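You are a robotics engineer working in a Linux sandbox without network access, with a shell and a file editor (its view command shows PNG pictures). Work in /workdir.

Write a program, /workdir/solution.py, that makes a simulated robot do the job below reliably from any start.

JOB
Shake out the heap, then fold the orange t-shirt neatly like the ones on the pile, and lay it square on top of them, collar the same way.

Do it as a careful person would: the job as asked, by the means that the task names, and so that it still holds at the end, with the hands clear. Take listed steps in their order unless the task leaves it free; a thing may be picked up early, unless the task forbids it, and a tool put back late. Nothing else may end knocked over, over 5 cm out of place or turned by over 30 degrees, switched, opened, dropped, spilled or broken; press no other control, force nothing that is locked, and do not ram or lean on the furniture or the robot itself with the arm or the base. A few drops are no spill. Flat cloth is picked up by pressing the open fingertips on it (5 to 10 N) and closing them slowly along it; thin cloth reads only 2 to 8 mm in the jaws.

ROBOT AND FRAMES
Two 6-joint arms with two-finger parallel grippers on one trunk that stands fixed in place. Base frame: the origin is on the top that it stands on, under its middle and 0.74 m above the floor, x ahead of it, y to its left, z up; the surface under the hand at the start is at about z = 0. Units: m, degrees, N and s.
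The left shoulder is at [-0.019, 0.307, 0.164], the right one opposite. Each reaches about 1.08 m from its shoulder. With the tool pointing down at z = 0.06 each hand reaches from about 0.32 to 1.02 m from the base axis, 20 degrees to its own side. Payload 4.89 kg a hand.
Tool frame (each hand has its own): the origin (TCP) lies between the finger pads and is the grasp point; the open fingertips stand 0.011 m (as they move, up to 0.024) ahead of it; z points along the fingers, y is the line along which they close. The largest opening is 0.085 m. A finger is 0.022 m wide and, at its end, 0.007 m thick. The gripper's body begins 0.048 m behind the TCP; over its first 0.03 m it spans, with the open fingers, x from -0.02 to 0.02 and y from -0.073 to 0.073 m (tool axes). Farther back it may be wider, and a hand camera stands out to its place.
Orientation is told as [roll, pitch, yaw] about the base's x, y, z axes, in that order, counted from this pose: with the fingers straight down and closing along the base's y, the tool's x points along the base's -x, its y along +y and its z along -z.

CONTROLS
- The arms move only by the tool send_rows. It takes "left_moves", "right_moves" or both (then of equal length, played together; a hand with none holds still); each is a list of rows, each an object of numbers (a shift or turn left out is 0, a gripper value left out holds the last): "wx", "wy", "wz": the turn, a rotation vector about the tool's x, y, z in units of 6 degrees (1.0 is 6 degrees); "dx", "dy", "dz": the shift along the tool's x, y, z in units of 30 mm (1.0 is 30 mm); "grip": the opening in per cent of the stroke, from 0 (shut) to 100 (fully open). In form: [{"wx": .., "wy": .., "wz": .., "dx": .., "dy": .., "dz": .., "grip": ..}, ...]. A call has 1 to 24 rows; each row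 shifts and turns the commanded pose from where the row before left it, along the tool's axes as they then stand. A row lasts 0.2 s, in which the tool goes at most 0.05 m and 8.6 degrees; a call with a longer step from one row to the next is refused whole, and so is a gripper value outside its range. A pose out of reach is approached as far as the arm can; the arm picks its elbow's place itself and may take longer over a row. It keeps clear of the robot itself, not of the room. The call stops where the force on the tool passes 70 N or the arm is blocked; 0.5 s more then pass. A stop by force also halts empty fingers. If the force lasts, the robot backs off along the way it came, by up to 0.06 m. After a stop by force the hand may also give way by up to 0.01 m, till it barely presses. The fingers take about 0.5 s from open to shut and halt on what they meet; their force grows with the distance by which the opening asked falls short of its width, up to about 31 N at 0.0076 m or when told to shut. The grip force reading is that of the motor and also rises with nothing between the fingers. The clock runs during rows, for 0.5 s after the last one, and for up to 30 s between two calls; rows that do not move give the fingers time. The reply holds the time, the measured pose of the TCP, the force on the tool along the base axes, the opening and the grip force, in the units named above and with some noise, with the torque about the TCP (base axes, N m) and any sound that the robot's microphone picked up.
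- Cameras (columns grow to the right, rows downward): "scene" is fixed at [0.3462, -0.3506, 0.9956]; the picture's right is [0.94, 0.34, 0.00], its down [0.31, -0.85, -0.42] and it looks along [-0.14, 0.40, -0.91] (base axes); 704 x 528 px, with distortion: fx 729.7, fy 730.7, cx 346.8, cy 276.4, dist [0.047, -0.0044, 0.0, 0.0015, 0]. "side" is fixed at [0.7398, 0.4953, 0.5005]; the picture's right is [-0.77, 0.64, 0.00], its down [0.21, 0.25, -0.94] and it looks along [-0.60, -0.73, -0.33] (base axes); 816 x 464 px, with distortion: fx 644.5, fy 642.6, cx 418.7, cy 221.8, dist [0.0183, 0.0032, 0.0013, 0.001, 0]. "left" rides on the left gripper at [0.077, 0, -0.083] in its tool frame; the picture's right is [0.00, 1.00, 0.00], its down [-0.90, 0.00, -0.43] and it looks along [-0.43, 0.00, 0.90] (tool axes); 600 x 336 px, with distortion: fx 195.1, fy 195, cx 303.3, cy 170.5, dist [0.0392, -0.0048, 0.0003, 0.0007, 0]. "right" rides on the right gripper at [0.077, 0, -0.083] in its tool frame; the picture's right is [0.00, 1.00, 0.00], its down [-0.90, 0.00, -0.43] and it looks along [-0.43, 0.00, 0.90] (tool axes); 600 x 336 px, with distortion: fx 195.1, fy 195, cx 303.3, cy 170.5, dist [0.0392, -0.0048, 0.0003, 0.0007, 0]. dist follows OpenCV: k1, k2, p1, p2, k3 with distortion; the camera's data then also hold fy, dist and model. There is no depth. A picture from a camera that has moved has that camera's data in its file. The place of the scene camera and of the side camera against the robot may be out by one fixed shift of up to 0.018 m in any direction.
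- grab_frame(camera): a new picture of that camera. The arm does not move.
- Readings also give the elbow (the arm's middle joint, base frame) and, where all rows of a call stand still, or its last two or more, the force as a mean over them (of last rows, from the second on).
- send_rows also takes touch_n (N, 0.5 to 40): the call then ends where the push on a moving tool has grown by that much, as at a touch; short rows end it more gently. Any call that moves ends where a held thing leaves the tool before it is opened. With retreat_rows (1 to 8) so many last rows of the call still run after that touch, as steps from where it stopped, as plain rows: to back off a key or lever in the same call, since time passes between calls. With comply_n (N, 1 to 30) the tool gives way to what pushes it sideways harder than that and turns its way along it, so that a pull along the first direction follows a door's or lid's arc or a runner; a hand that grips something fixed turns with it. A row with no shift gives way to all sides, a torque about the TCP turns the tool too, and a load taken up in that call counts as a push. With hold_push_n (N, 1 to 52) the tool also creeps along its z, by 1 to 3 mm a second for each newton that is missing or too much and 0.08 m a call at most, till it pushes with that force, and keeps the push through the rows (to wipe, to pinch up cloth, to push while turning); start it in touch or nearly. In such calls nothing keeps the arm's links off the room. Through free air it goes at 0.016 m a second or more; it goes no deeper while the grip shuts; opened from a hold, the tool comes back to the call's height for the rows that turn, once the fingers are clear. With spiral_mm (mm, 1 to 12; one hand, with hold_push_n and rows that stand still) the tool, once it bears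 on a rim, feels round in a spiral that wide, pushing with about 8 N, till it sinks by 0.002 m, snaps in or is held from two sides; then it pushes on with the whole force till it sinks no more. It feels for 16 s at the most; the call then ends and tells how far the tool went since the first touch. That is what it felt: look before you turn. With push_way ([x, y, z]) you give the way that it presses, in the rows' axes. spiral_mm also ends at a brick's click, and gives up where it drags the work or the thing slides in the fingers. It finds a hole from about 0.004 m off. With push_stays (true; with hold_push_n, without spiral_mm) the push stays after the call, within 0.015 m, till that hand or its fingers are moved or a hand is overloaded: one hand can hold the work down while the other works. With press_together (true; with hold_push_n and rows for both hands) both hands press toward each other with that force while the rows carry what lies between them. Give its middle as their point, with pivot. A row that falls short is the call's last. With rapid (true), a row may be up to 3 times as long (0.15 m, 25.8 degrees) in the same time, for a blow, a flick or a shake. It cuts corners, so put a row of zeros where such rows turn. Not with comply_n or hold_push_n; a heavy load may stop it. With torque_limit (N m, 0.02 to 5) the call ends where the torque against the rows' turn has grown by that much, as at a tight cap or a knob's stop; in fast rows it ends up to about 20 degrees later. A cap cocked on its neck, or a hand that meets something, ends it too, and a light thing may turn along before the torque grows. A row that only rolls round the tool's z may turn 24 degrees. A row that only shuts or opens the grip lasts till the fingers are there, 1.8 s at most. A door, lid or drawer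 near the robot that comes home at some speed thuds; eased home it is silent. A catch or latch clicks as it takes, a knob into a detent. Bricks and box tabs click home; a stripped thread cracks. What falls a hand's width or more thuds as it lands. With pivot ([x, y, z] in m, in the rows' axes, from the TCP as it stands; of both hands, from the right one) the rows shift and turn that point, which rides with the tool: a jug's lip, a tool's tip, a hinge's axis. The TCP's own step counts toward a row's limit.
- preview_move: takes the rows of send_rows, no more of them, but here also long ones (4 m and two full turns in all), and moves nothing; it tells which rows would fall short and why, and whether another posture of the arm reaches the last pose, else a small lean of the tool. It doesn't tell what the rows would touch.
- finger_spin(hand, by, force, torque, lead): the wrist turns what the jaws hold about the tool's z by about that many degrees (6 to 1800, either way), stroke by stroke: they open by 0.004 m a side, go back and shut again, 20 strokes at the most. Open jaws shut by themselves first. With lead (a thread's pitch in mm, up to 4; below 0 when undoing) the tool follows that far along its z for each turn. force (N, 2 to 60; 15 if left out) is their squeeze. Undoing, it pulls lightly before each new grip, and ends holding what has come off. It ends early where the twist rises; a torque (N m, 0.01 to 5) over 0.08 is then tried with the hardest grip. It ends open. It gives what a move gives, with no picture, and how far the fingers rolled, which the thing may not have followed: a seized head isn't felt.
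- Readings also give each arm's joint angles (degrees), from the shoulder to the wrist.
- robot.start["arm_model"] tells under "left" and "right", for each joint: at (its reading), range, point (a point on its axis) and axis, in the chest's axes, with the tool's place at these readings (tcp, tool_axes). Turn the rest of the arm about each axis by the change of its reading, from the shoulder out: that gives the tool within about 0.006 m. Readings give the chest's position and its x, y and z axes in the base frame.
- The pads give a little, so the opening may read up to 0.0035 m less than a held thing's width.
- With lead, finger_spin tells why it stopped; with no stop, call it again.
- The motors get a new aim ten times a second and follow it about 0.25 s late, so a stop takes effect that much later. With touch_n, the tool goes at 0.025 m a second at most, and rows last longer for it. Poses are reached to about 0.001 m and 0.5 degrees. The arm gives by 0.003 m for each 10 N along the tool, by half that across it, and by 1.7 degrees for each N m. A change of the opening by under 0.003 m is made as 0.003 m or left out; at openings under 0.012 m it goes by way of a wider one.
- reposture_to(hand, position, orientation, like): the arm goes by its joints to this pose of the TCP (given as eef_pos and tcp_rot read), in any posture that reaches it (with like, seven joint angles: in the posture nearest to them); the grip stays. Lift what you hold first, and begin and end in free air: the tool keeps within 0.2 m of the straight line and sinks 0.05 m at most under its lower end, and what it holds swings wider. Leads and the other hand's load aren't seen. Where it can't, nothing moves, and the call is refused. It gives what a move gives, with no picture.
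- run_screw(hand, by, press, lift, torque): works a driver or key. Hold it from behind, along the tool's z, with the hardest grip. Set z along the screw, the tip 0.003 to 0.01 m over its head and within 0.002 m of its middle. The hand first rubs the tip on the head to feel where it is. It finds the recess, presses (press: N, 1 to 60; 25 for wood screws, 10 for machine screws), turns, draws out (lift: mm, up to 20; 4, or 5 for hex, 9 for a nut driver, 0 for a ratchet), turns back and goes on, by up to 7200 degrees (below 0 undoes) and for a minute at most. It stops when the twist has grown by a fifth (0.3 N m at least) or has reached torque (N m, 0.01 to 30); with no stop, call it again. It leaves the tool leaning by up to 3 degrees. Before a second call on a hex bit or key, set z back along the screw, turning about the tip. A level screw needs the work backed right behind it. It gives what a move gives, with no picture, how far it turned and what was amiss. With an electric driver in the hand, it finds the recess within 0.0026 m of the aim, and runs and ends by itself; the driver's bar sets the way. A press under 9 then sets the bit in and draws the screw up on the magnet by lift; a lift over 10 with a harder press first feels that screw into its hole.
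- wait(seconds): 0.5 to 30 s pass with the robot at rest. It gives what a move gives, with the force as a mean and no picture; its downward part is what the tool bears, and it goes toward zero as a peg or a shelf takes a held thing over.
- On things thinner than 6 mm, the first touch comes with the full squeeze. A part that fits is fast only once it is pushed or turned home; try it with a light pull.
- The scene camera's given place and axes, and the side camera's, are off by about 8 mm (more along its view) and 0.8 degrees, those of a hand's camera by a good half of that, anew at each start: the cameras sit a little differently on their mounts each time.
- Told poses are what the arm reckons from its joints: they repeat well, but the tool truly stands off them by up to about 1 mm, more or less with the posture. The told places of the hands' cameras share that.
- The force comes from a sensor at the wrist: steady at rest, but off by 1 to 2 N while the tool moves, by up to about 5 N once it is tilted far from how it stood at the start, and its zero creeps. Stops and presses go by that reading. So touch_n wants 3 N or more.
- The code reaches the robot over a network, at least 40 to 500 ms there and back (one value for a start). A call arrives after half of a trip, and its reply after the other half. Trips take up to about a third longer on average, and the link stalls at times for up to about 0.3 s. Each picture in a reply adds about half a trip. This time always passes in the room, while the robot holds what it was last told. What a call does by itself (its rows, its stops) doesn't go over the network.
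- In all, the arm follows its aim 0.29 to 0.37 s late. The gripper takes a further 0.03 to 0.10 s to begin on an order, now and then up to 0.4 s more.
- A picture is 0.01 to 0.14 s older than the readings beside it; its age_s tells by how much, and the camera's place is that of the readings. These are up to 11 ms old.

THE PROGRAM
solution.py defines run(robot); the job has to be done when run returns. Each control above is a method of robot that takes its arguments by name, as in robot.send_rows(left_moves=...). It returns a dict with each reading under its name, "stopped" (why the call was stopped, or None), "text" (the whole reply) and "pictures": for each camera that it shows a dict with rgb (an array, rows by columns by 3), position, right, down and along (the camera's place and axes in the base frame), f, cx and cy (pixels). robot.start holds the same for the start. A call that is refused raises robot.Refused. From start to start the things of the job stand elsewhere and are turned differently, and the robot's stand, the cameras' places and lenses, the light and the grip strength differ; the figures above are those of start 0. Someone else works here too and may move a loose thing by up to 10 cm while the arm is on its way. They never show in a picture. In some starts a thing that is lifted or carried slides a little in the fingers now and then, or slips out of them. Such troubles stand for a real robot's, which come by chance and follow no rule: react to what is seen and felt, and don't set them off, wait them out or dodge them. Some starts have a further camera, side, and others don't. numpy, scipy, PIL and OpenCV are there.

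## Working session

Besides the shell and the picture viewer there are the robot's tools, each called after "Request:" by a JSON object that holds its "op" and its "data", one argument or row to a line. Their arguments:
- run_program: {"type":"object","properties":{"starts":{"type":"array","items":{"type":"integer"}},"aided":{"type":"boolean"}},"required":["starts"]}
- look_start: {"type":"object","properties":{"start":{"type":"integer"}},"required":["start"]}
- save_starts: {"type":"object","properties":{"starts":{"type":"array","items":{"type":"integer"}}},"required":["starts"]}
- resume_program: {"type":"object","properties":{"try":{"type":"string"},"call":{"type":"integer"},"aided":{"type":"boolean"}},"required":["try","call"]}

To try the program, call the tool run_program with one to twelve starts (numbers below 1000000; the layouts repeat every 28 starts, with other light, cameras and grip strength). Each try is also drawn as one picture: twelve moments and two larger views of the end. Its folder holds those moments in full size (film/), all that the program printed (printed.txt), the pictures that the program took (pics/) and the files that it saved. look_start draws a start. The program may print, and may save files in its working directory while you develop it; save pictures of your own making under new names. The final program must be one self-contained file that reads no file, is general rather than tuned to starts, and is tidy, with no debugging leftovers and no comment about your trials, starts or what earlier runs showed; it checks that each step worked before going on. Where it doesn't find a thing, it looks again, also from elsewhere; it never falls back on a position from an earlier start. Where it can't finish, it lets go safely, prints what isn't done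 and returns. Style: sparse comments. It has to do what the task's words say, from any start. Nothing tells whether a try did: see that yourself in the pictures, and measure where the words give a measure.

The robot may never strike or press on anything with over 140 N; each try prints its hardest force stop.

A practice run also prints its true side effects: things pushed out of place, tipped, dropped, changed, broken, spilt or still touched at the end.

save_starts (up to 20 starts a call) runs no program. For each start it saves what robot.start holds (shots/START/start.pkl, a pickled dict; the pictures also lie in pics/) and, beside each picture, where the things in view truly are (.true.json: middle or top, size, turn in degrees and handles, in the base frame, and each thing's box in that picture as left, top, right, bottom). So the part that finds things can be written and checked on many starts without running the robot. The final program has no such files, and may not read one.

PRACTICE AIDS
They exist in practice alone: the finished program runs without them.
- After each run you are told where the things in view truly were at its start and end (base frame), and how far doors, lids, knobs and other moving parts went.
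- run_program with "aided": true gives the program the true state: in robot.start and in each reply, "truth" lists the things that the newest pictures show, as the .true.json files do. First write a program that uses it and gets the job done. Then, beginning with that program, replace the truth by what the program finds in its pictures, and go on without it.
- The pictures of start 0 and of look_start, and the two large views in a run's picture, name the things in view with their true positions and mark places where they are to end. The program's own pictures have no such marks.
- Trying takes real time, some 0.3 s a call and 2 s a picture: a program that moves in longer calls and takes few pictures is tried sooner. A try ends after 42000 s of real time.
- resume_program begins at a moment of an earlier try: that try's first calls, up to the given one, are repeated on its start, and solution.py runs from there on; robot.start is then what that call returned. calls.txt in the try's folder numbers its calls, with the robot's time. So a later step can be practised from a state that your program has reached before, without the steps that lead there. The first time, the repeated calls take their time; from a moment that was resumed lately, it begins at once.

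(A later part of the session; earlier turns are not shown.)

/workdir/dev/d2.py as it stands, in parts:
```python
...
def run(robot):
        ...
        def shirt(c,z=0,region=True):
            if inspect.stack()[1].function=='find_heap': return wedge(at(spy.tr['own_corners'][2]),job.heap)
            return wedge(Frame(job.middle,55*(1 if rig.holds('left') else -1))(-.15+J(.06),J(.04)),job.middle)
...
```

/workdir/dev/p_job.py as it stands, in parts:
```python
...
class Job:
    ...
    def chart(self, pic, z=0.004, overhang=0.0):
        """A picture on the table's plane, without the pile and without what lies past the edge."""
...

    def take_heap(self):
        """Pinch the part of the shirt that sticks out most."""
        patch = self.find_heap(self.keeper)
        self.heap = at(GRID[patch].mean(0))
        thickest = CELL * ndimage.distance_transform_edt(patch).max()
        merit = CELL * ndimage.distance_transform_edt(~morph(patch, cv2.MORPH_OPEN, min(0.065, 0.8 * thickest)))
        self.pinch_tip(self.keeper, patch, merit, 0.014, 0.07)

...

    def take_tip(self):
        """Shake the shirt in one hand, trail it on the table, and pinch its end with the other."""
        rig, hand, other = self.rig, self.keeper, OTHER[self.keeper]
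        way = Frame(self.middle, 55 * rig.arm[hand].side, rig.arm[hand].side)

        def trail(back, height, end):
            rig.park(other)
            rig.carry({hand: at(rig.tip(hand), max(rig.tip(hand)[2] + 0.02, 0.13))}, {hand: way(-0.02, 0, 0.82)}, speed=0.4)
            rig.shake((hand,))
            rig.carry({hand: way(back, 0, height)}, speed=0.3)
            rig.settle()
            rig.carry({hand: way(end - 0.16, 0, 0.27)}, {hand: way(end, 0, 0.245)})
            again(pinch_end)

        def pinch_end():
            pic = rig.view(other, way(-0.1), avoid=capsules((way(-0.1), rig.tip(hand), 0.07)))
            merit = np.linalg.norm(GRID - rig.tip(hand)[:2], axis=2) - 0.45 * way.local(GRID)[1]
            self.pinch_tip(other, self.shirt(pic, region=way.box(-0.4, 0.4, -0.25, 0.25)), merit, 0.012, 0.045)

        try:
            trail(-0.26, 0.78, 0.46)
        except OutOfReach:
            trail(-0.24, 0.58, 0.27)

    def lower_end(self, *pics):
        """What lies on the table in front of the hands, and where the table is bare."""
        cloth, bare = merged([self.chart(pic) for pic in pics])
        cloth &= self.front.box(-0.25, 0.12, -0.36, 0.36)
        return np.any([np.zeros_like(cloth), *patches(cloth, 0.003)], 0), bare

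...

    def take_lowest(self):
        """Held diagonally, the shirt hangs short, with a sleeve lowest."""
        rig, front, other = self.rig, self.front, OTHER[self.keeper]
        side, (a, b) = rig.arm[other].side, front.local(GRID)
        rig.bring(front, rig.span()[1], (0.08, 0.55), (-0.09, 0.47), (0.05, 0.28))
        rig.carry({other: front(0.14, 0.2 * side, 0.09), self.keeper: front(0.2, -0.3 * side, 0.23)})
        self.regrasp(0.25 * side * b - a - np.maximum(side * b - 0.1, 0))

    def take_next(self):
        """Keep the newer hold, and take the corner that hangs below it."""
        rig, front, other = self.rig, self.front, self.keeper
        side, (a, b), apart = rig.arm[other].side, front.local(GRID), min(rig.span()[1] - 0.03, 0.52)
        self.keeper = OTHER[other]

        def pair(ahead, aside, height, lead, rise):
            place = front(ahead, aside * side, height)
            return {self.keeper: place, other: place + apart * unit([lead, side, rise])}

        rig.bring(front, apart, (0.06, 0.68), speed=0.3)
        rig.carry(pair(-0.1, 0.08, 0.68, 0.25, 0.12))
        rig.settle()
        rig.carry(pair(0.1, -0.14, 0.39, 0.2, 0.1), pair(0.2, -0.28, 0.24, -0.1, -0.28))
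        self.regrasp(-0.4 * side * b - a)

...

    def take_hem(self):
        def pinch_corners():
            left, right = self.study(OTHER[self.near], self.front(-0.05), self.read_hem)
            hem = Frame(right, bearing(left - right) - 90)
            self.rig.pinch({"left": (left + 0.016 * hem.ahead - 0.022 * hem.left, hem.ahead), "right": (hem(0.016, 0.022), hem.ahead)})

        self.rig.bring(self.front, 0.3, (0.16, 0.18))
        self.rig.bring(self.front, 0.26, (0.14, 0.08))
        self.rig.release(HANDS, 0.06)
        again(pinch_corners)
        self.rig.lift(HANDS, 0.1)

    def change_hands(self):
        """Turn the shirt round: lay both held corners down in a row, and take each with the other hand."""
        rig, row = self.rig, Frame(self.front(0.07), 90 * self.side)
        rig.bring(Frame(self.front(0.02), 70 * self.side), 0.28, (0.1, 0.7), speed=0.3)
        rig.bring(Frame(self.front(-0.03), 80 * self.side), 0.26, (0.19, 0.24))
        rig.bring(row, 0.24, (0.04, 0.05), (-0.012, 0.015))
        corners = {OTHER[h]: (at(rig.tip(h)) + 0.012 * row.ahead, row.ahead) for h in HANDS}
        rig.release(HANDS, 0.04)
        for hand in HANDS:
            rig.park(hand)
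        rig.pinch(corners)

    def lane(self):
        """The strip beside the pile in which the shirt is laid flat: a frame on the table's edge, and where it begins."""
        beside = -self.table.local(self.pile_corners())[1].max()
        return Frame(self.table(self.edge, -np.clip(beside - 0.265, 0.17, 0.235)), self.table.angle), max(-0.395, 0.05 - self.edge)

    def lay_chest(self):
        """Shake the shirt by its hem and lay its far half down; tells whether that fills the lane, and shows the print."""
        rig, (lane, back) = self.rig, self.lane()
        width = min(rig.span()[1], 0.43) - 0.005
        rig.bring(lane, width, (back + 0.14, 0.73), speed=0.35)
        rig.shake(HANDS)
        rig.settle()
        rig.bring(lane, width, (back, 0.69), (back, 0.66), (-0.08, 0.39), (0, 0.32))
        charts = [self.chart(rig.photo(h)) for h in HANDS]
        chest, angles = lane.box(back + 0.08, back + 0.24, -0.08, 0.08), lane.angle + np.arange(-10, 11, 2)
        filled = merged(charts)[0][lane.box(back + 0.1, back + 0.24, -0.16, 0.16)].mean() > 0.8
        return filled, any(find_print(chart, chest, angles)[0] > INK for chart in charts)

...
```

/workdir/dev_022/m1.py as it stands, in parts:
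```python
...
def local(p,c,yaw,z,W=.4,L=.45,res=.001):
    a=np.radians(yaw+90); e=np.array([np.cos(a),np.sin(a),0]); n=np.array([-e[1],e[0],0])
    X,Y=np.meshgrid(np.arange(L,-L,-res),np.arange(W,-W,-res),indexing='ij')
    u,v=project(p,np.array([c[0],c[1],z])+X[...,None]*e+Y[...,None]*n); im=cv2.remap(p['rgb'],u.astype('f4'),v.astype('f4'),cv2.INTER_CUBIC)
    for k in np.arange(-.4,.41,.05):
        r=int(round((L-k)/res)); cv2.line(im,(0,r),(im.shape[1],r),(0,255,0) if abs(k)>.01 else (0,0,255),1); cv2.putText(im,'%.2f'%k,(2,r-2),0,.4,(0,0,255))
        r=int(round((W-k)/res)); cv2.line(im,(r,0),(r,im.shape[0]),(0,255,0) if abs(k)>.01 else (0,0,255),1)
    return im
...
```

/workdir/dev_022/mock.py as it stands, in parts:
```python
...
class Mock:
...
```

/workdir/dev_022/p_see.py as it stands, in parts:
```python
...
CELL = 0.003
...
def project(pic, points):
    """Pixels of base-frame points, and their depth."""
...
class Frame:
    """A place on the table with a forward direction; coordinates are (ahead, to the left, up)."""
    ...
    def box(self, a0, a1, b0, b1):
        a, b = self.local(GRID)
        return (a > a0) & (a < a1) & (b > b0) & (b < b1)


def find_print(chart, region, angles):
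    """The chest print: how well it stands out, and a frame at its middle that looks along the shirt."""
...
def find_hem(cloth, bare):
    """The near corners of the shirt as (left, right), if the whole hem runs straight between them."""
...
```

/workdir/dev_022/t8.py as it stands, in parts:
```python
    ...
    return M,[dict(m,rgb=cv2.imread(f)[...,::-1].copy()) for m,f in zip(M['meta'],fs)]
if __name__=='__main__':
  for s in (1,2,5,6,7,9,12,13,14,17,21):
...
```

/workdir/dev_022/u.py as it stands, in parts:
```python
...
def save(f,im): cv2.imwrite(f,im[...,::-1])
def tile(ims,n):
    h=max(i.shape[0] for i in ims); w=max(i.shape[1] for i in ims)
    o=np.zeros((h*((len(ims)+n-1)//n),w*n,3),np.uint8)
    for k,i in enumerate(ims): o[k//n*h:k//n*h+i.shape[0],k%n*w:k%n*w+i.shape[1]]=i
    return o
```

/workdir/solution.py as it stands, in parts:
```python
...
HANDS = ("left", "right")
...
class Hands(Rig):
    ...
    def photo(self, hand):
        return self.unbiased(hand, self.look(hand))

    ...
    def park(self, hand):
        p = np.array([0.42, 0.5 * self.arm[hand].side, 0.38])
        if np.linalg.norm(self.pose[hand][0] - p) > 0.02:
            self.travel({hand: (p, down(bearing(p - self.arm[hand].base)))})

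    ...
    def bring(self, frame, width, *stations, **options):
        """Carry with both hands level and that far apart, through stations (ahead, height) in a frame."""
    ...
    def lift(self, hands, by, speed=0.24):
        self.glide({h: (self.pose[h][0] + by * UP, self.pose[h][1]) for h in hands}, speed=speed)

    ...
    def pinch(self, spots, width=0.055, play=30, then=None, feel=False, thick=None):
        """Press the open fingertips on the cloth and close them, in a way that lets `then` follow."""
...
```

```bash
cd /workdir; ls runs/023_start1176; cat > dev/sq.py <<'E'
import sys
from t8 import *
# sq.py run start [from to]: every picture of a d2 run in order; hand pictures as top views round the middle
def load(run,s):
    M=pickle.load(open(f'runs/{run}_start{s}/meta.pkl','rb'))
    return M,[dict(m,rgb=cv2.imdecode(m['jpg'],1)[...,::-1].copy()) for m in M['meta']]
def top(p,n=150,r=.003):
    f=Frame((.36,0),0); a,b=np.meshgrid(np.arange(n*3//4,-n*3//4,-1)*r,np.arange(n,-n,-1)*r,indexing='ij')
    u,v=project(p,f(a,b,.004)); im=cv2.remap(p['rgb'],u.astype('f4'),v.astype('f4'),cv2.INTER_CUBIC)
    for k,c in zip('hHSsN',p['truth']['own_corners']+[p['truth']['neck']]):
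        x,y=f.local(c); q=int(n-y/r),int(n*3//4-x/r); col=(0,255,0) if c[2]<.04 else (0,0,255); cv2.circle(im,q,2,col,-1); cv2.putText(im,k,(q[0]+3,q[1]),0,.45,col,1)
    return im
if __name__=='__main__':
    ims=[]
    for s in sys.argv[2].split(','):
        M,ps=load(sys.argv[1],s); lo,hi=map(int,sys.argv[3:5]) if len(sys.argv)>3 else (0,999)
        for p in ps:
            if not lo<=p['call']<=hi: continue
            tag=[w for w in p['who'] if w in('take_heap','take_tip','take_next','take_lowest','take_hem','lay_out','lay_chest','stretch','lay','failed','change_hands')]
            if tag and tag[0] in('lay_out','lay_chest') and p['cam']=='right': continue
            im=cv2.resize(p['rgb'],(300,225),interpolation=cv2.INTER_AREA) if p['cam']=='scene' else top(p)
            cv2.putText(im,'%s %d %s %s'%(s[2:],p['call'],p['cam'][0],tag[0] if tag else ''),(3,12),0,.45,(255,0,0),1); ims.append(im)
    save('v/a.jpg',tile(ims,6))
E
python3 dev/sq.py 023 1176,1177
```

```text
calls.txt
film
film.png
log.txt
meta.pkl
pics
printed.txt
solution.py
```

View /workdir/v/a.jpg

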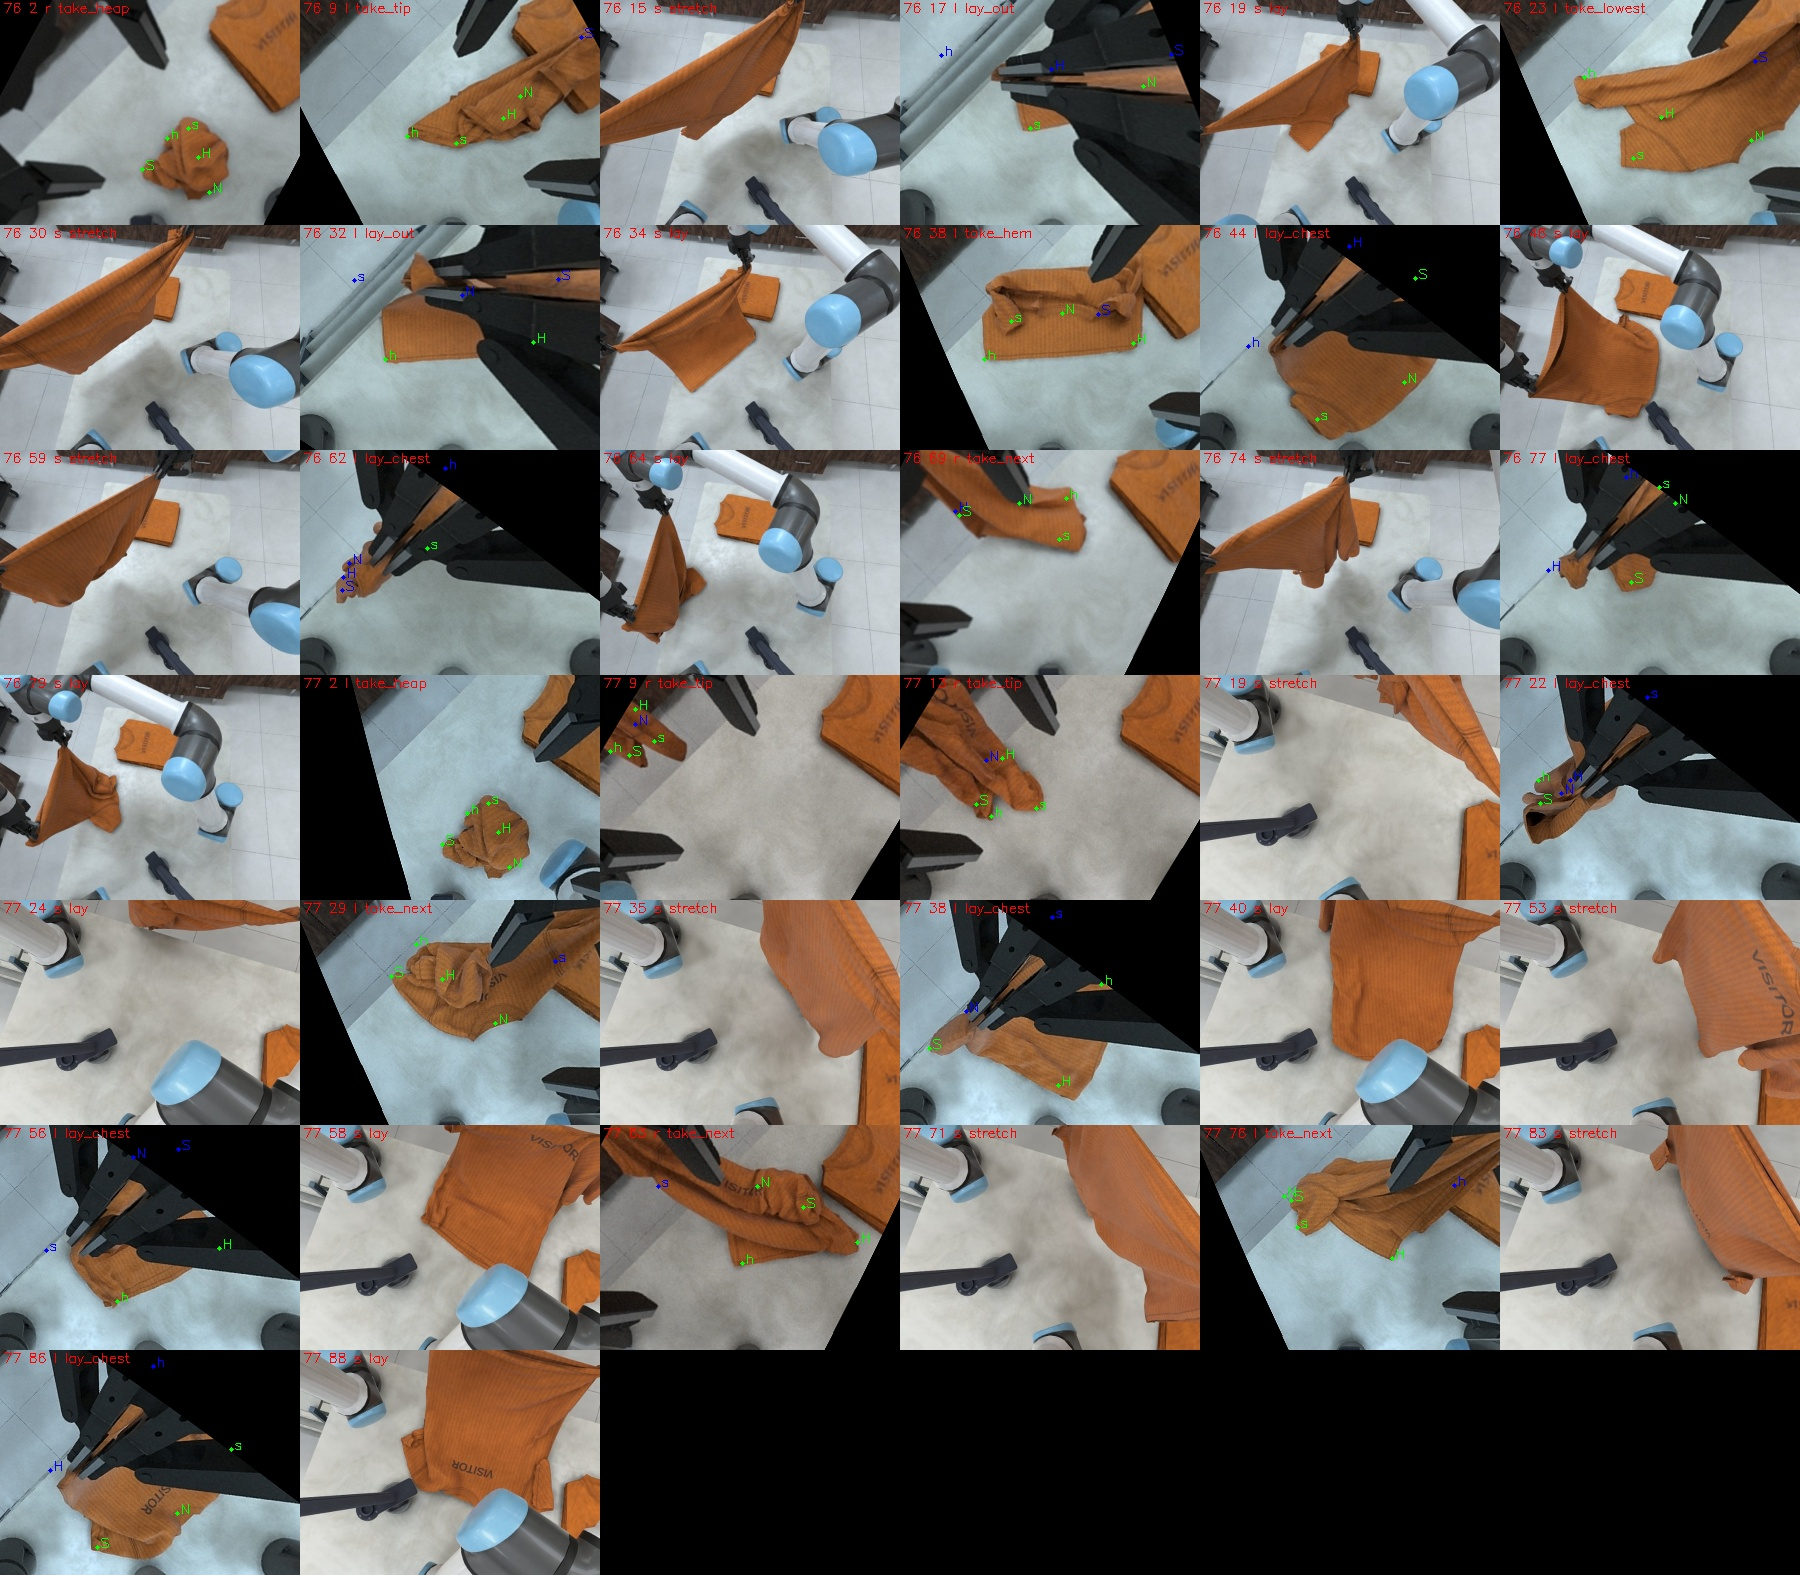

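```bash
cd /workdir && python3 dev/sq.py 023 1178,1191; cp v/a.jpg v/b.jpg; python3 dev/sq.py 023 1183,1181
```

```text
(no output)
```

View /workdir/v/b.jpg

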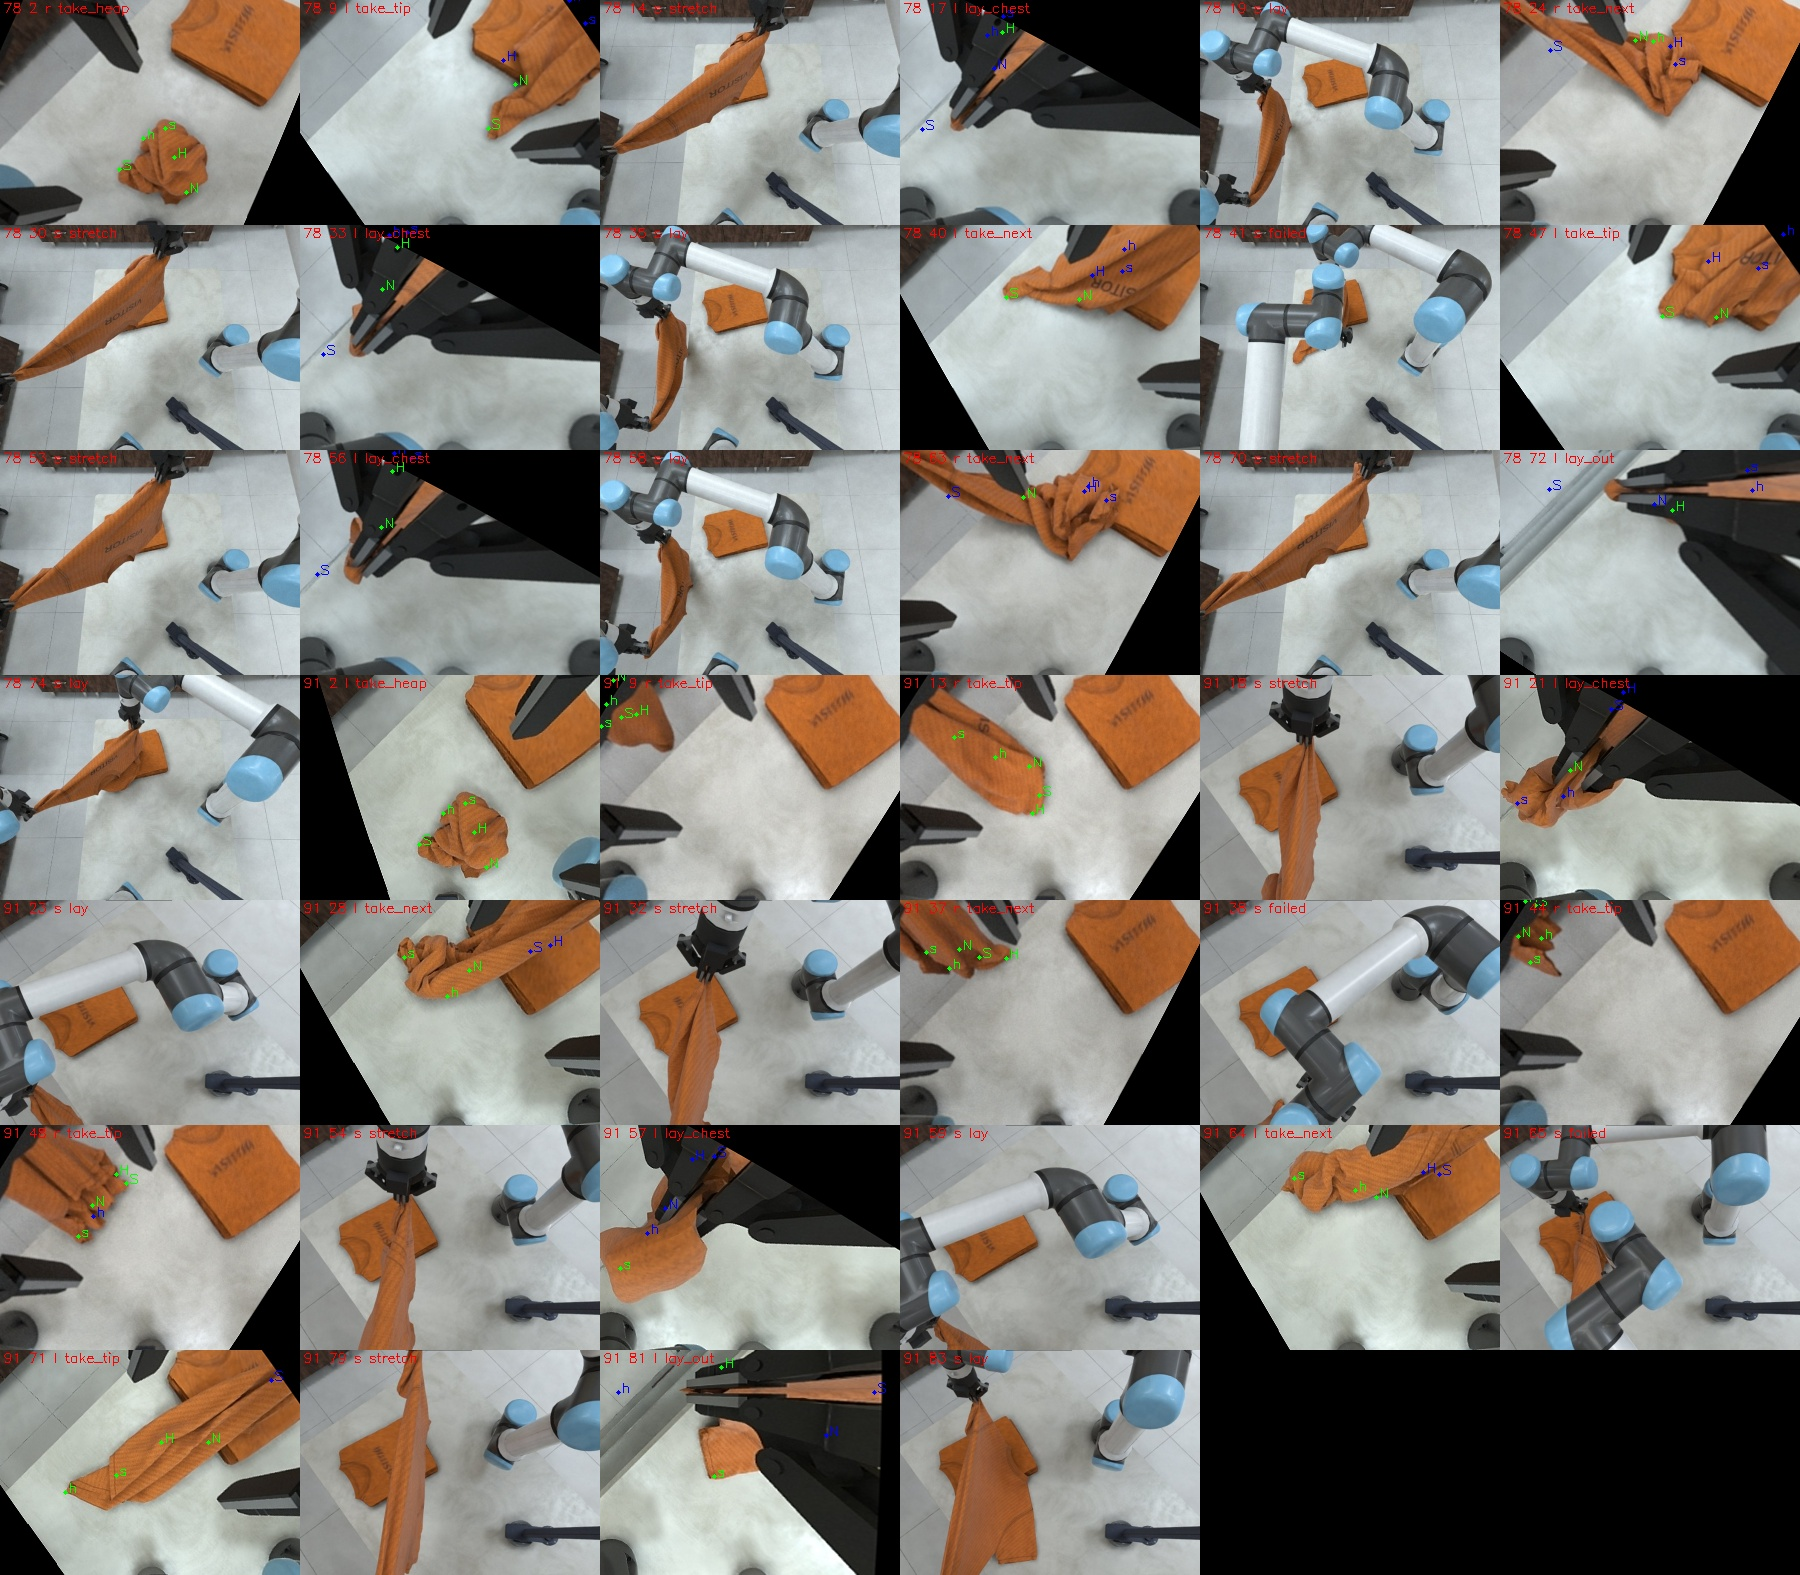

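View /workdir/v/a.jpg

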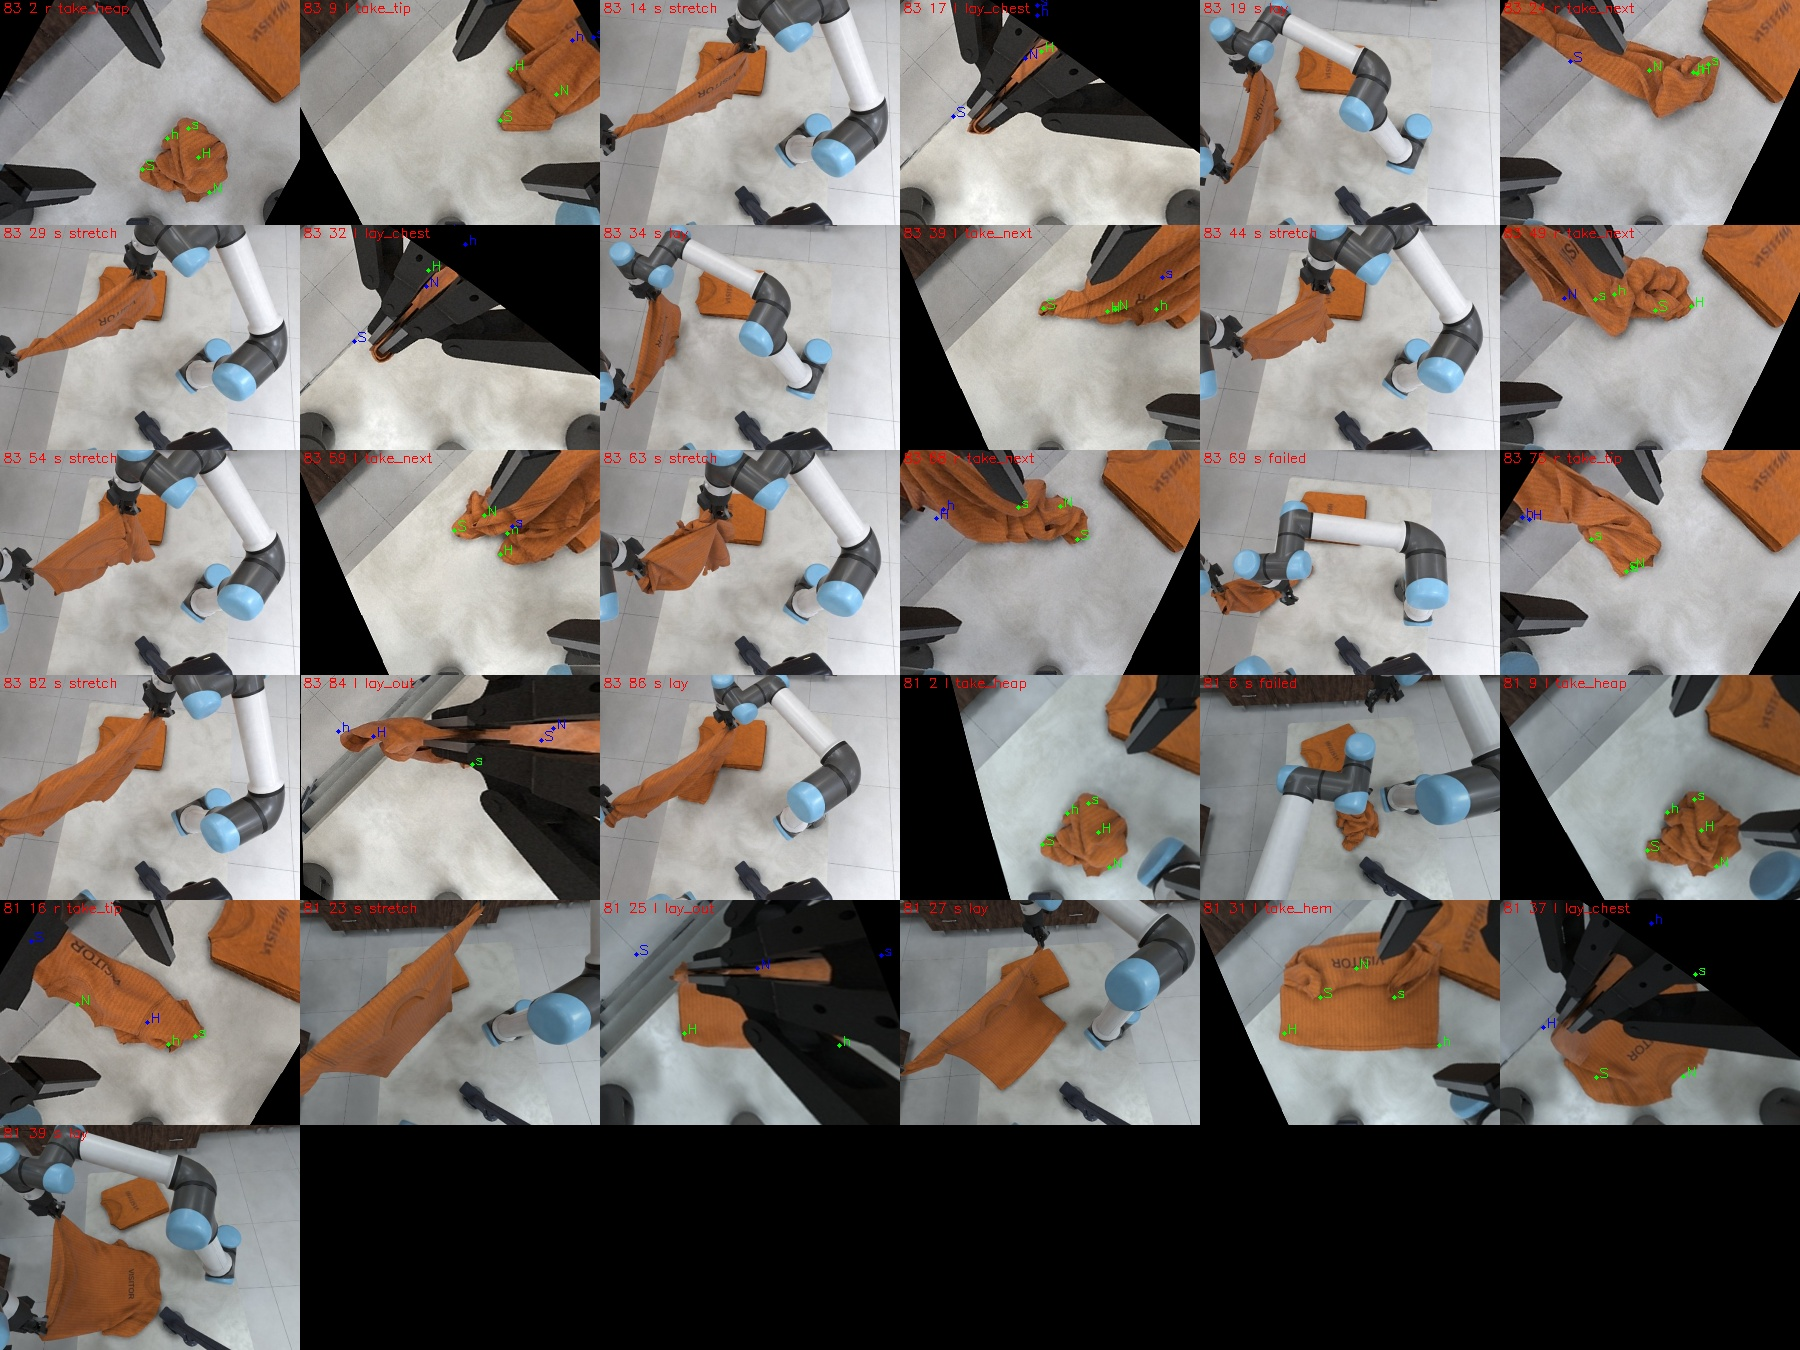

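```bash
cd /workdir; cat > dev/ch.py <<'E'
import sys,re; sys.path.insert(0,'dev')
from sq import *
exec(open('dev/p_hand.py').read()+open('dev/p_job.py').read(),G); Job=G['Job']
def job(run,s):
    M,ps=load(run,s); j=Job.__new__(Job); o,a,j.size,j.top=M['pile']; j.pile=Frame(o,a)
    ang,j.edge=map(float,re.search(r'edge (\S+) (\S+) top',open(f'runs/{run}_start{s}/log.txt').read()).groups())
    j.side=1 if ang>0 else -1; j.table=Frame((0,0),ang,j.side); j.middle=j.table(j.edge-.245,-.235); j.front=Frame(j.middle,0); return j,ps
if __name__=='__main__':
  for d in sorted(glob.glob(f'runs/{sys.argv[1]}_start*')):
    s=d.split('start')[1]; j,ps=job(sys.argv[1],s); lane,back=j.lane()
    q=[p for p in ps if 'lay_chest' in p['who']]
    for a,b in zip(q[::2],q[1::2]):
        o=[]
        for p in (a,b):
            c,m=find_print(j.chart(p),lane.box(back+.08,back+.26,-.08,.08),lane.angle+np.arange(-10,11,2)); o.append('%.3f @%.3f %.3f'%(c,lane.local(m.origin)[0]-back,lane.local(m.origin)[1]))
        print(s,a['call'],'chest',*o,'open',a['truth']['lies_open'])
    q=[p for p in ps if 'lay_out' in p['who']]
    for a,b in zip(q[::2],q[1::2]):
        cloth,bare=j.lower_end(a,b); print(s,a['call'],'lay area %.3f'%(cloth.sum()*CELL**2),bool(find_hem(cloth,bare)))
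E
python3 dev/ch.py 023
```

```text
1176 44 chest 0.022 @0.260 0.100 0.012 @0.194 -0.073 open 0.57
1176 62 chest 0.000 @0.226 -0.048 0.002 @0.278 0.044 open 0.16
1176 77 chest 0.009 @0.167 0.025 0.053 @0.234 -0.060 open 0.23
1176 17 lay area 0.018 False
1176 32 lay area 0.055 True
1177 22 chest 0.001 @0.274 0.093 0.000 @0.226 -0.048 open 0.12
1177 38 chest 0.019 @0.202 0.070 0.054 @0.262 0.058 open 0.47
1177 56 chest 0.018 @0.140 0.054 0.083 @0.197 0.019 open 0.43
1177 86 chest 0.092 @0.107 0.053 0.173 @0.097 0.041 open 0.54
1178 17 chest 0.000 @0.176 -0.113 0.041 @0.253 -0.015 open 0.11
1178 33 chest 0.000 @0.176 -0.113 0.000 @0.176 -0.113 open 0.13
1178 56 chest 0.000 @0.176 -0.113 0.000 @0.274 -0.032 open 0.13
1178 72 lay area 0.000 False
1181 37 chest 0.058 @0.139 0.052 0.154 @0.136 0.027 open 0.52
1181 25 lay area 0.062 True
1183 17 chest 0.000 @0.226 -0.048 0.015 @0.265 0.059 open 0.11
1183 32 chest 0.000 @0.226 -0.048 0.003 @0.274 0.079 open 0.12
1183 84 lay area 0.000 False
1191 21 chest 0.009 @0.236 0.017 0.000 @0.176 -0.113 open 0.12
1191 57 chest 0.033 @0.224 0.099 0.000 @0.176 -0.113 open 0.12
1191 81 lay area 0.033 False
```

```bash
cd /workdir && cat > dev/vis.py <<'E'
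import sys; sys.path.insert(0,'dev')
from sq import *
import mock
M,ps=load('023','1178'); p=[p for p in ps if 'lay_chest' in p['who']][0]
free=~cv2.dilate((p['rgb'].mean(2)<60).astype('u1')*(np.arange(336)>180)[:,None].astype('u1'),np.ones((13,13),'u1')).astype(bool)
H={}; exec(compile(open('solution.py').read(),'solution.py','exec'),H)
for L in (0,2,4,15,25):
    r=mock.Mock(L,H); j=H['Job'](r); j.L=L; j.spy=type('S',(),dict(tr=dict(centre=(0,0)))); j.truth_pile=dict(centre=[k for k in H['PILES'] if H['PILES'][k]==L][0],yaw=H['YAWS'][L]); H['quick_survey'](j); rig=j.rig
    for h in HANDS: rig.park(h)
    rig.pinch({h:(j.front(-.02,.21*rig.arm[h].side),j.front.ahead) for h in HANDS}); rig.lift(HANDS,.1)
    lane,back=j.lane(); w=.42; rig.bring(lane,w,(back+.14,.73)); rig.bring(lane,w,(back,.69),(back,.66),(-.08,.39)); o=[]
    for st in ((0,.32),(.06,.27),(.11,.225),(.15,.19)):
        rig.bring(lane,w,st); t=''
        for h in HANDS:
            q=rig.photo(h); a,b=np.mgrid[.06:.24:10j,-.13:.13:14j]; u,v,d=project(q,lane(back+a,b)) if 0 else H['project'](q,lane(back+a,b))
            m=(free&~H['shadow'](q,q['bodies'])).astype('f4'); t+=' %.2f(%3d)'%(cv2.remap(m,u,v,0).mean(),abs(u-300).max())
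        o.append(t)
    print(L,' |'.join(o))
E
python3 dev/vis.py
```

```text
0  0.52(111) 1.00(151) | 0.65(134) 0.99(200) | 0.78(159) 0.98(254) | 0.83(182) 0.16(412)
2  0.57( 90) 1.00(151) | 0.71(114) 0.84(284) | 0.85(140) 0.46(371) | 0.85(163) 0.16(413)
4  1.00(144) 0.49(114) | 0.91(193) 0.61(136) | 0.89(246) 0.76(161) | 0.26(403) 0.86(183)
15  0.57( 90) 1.00(151) | 0.71(114) 0.84(284) | 0.85(140) 0.46(371) | 0.85(163) 0.16(413)
25  0.52(110) 1.00(151) | 0.65(132) 0.99(200) | 0.79(157) 0.98(254) | 0.83(180) 0.16(412)
```

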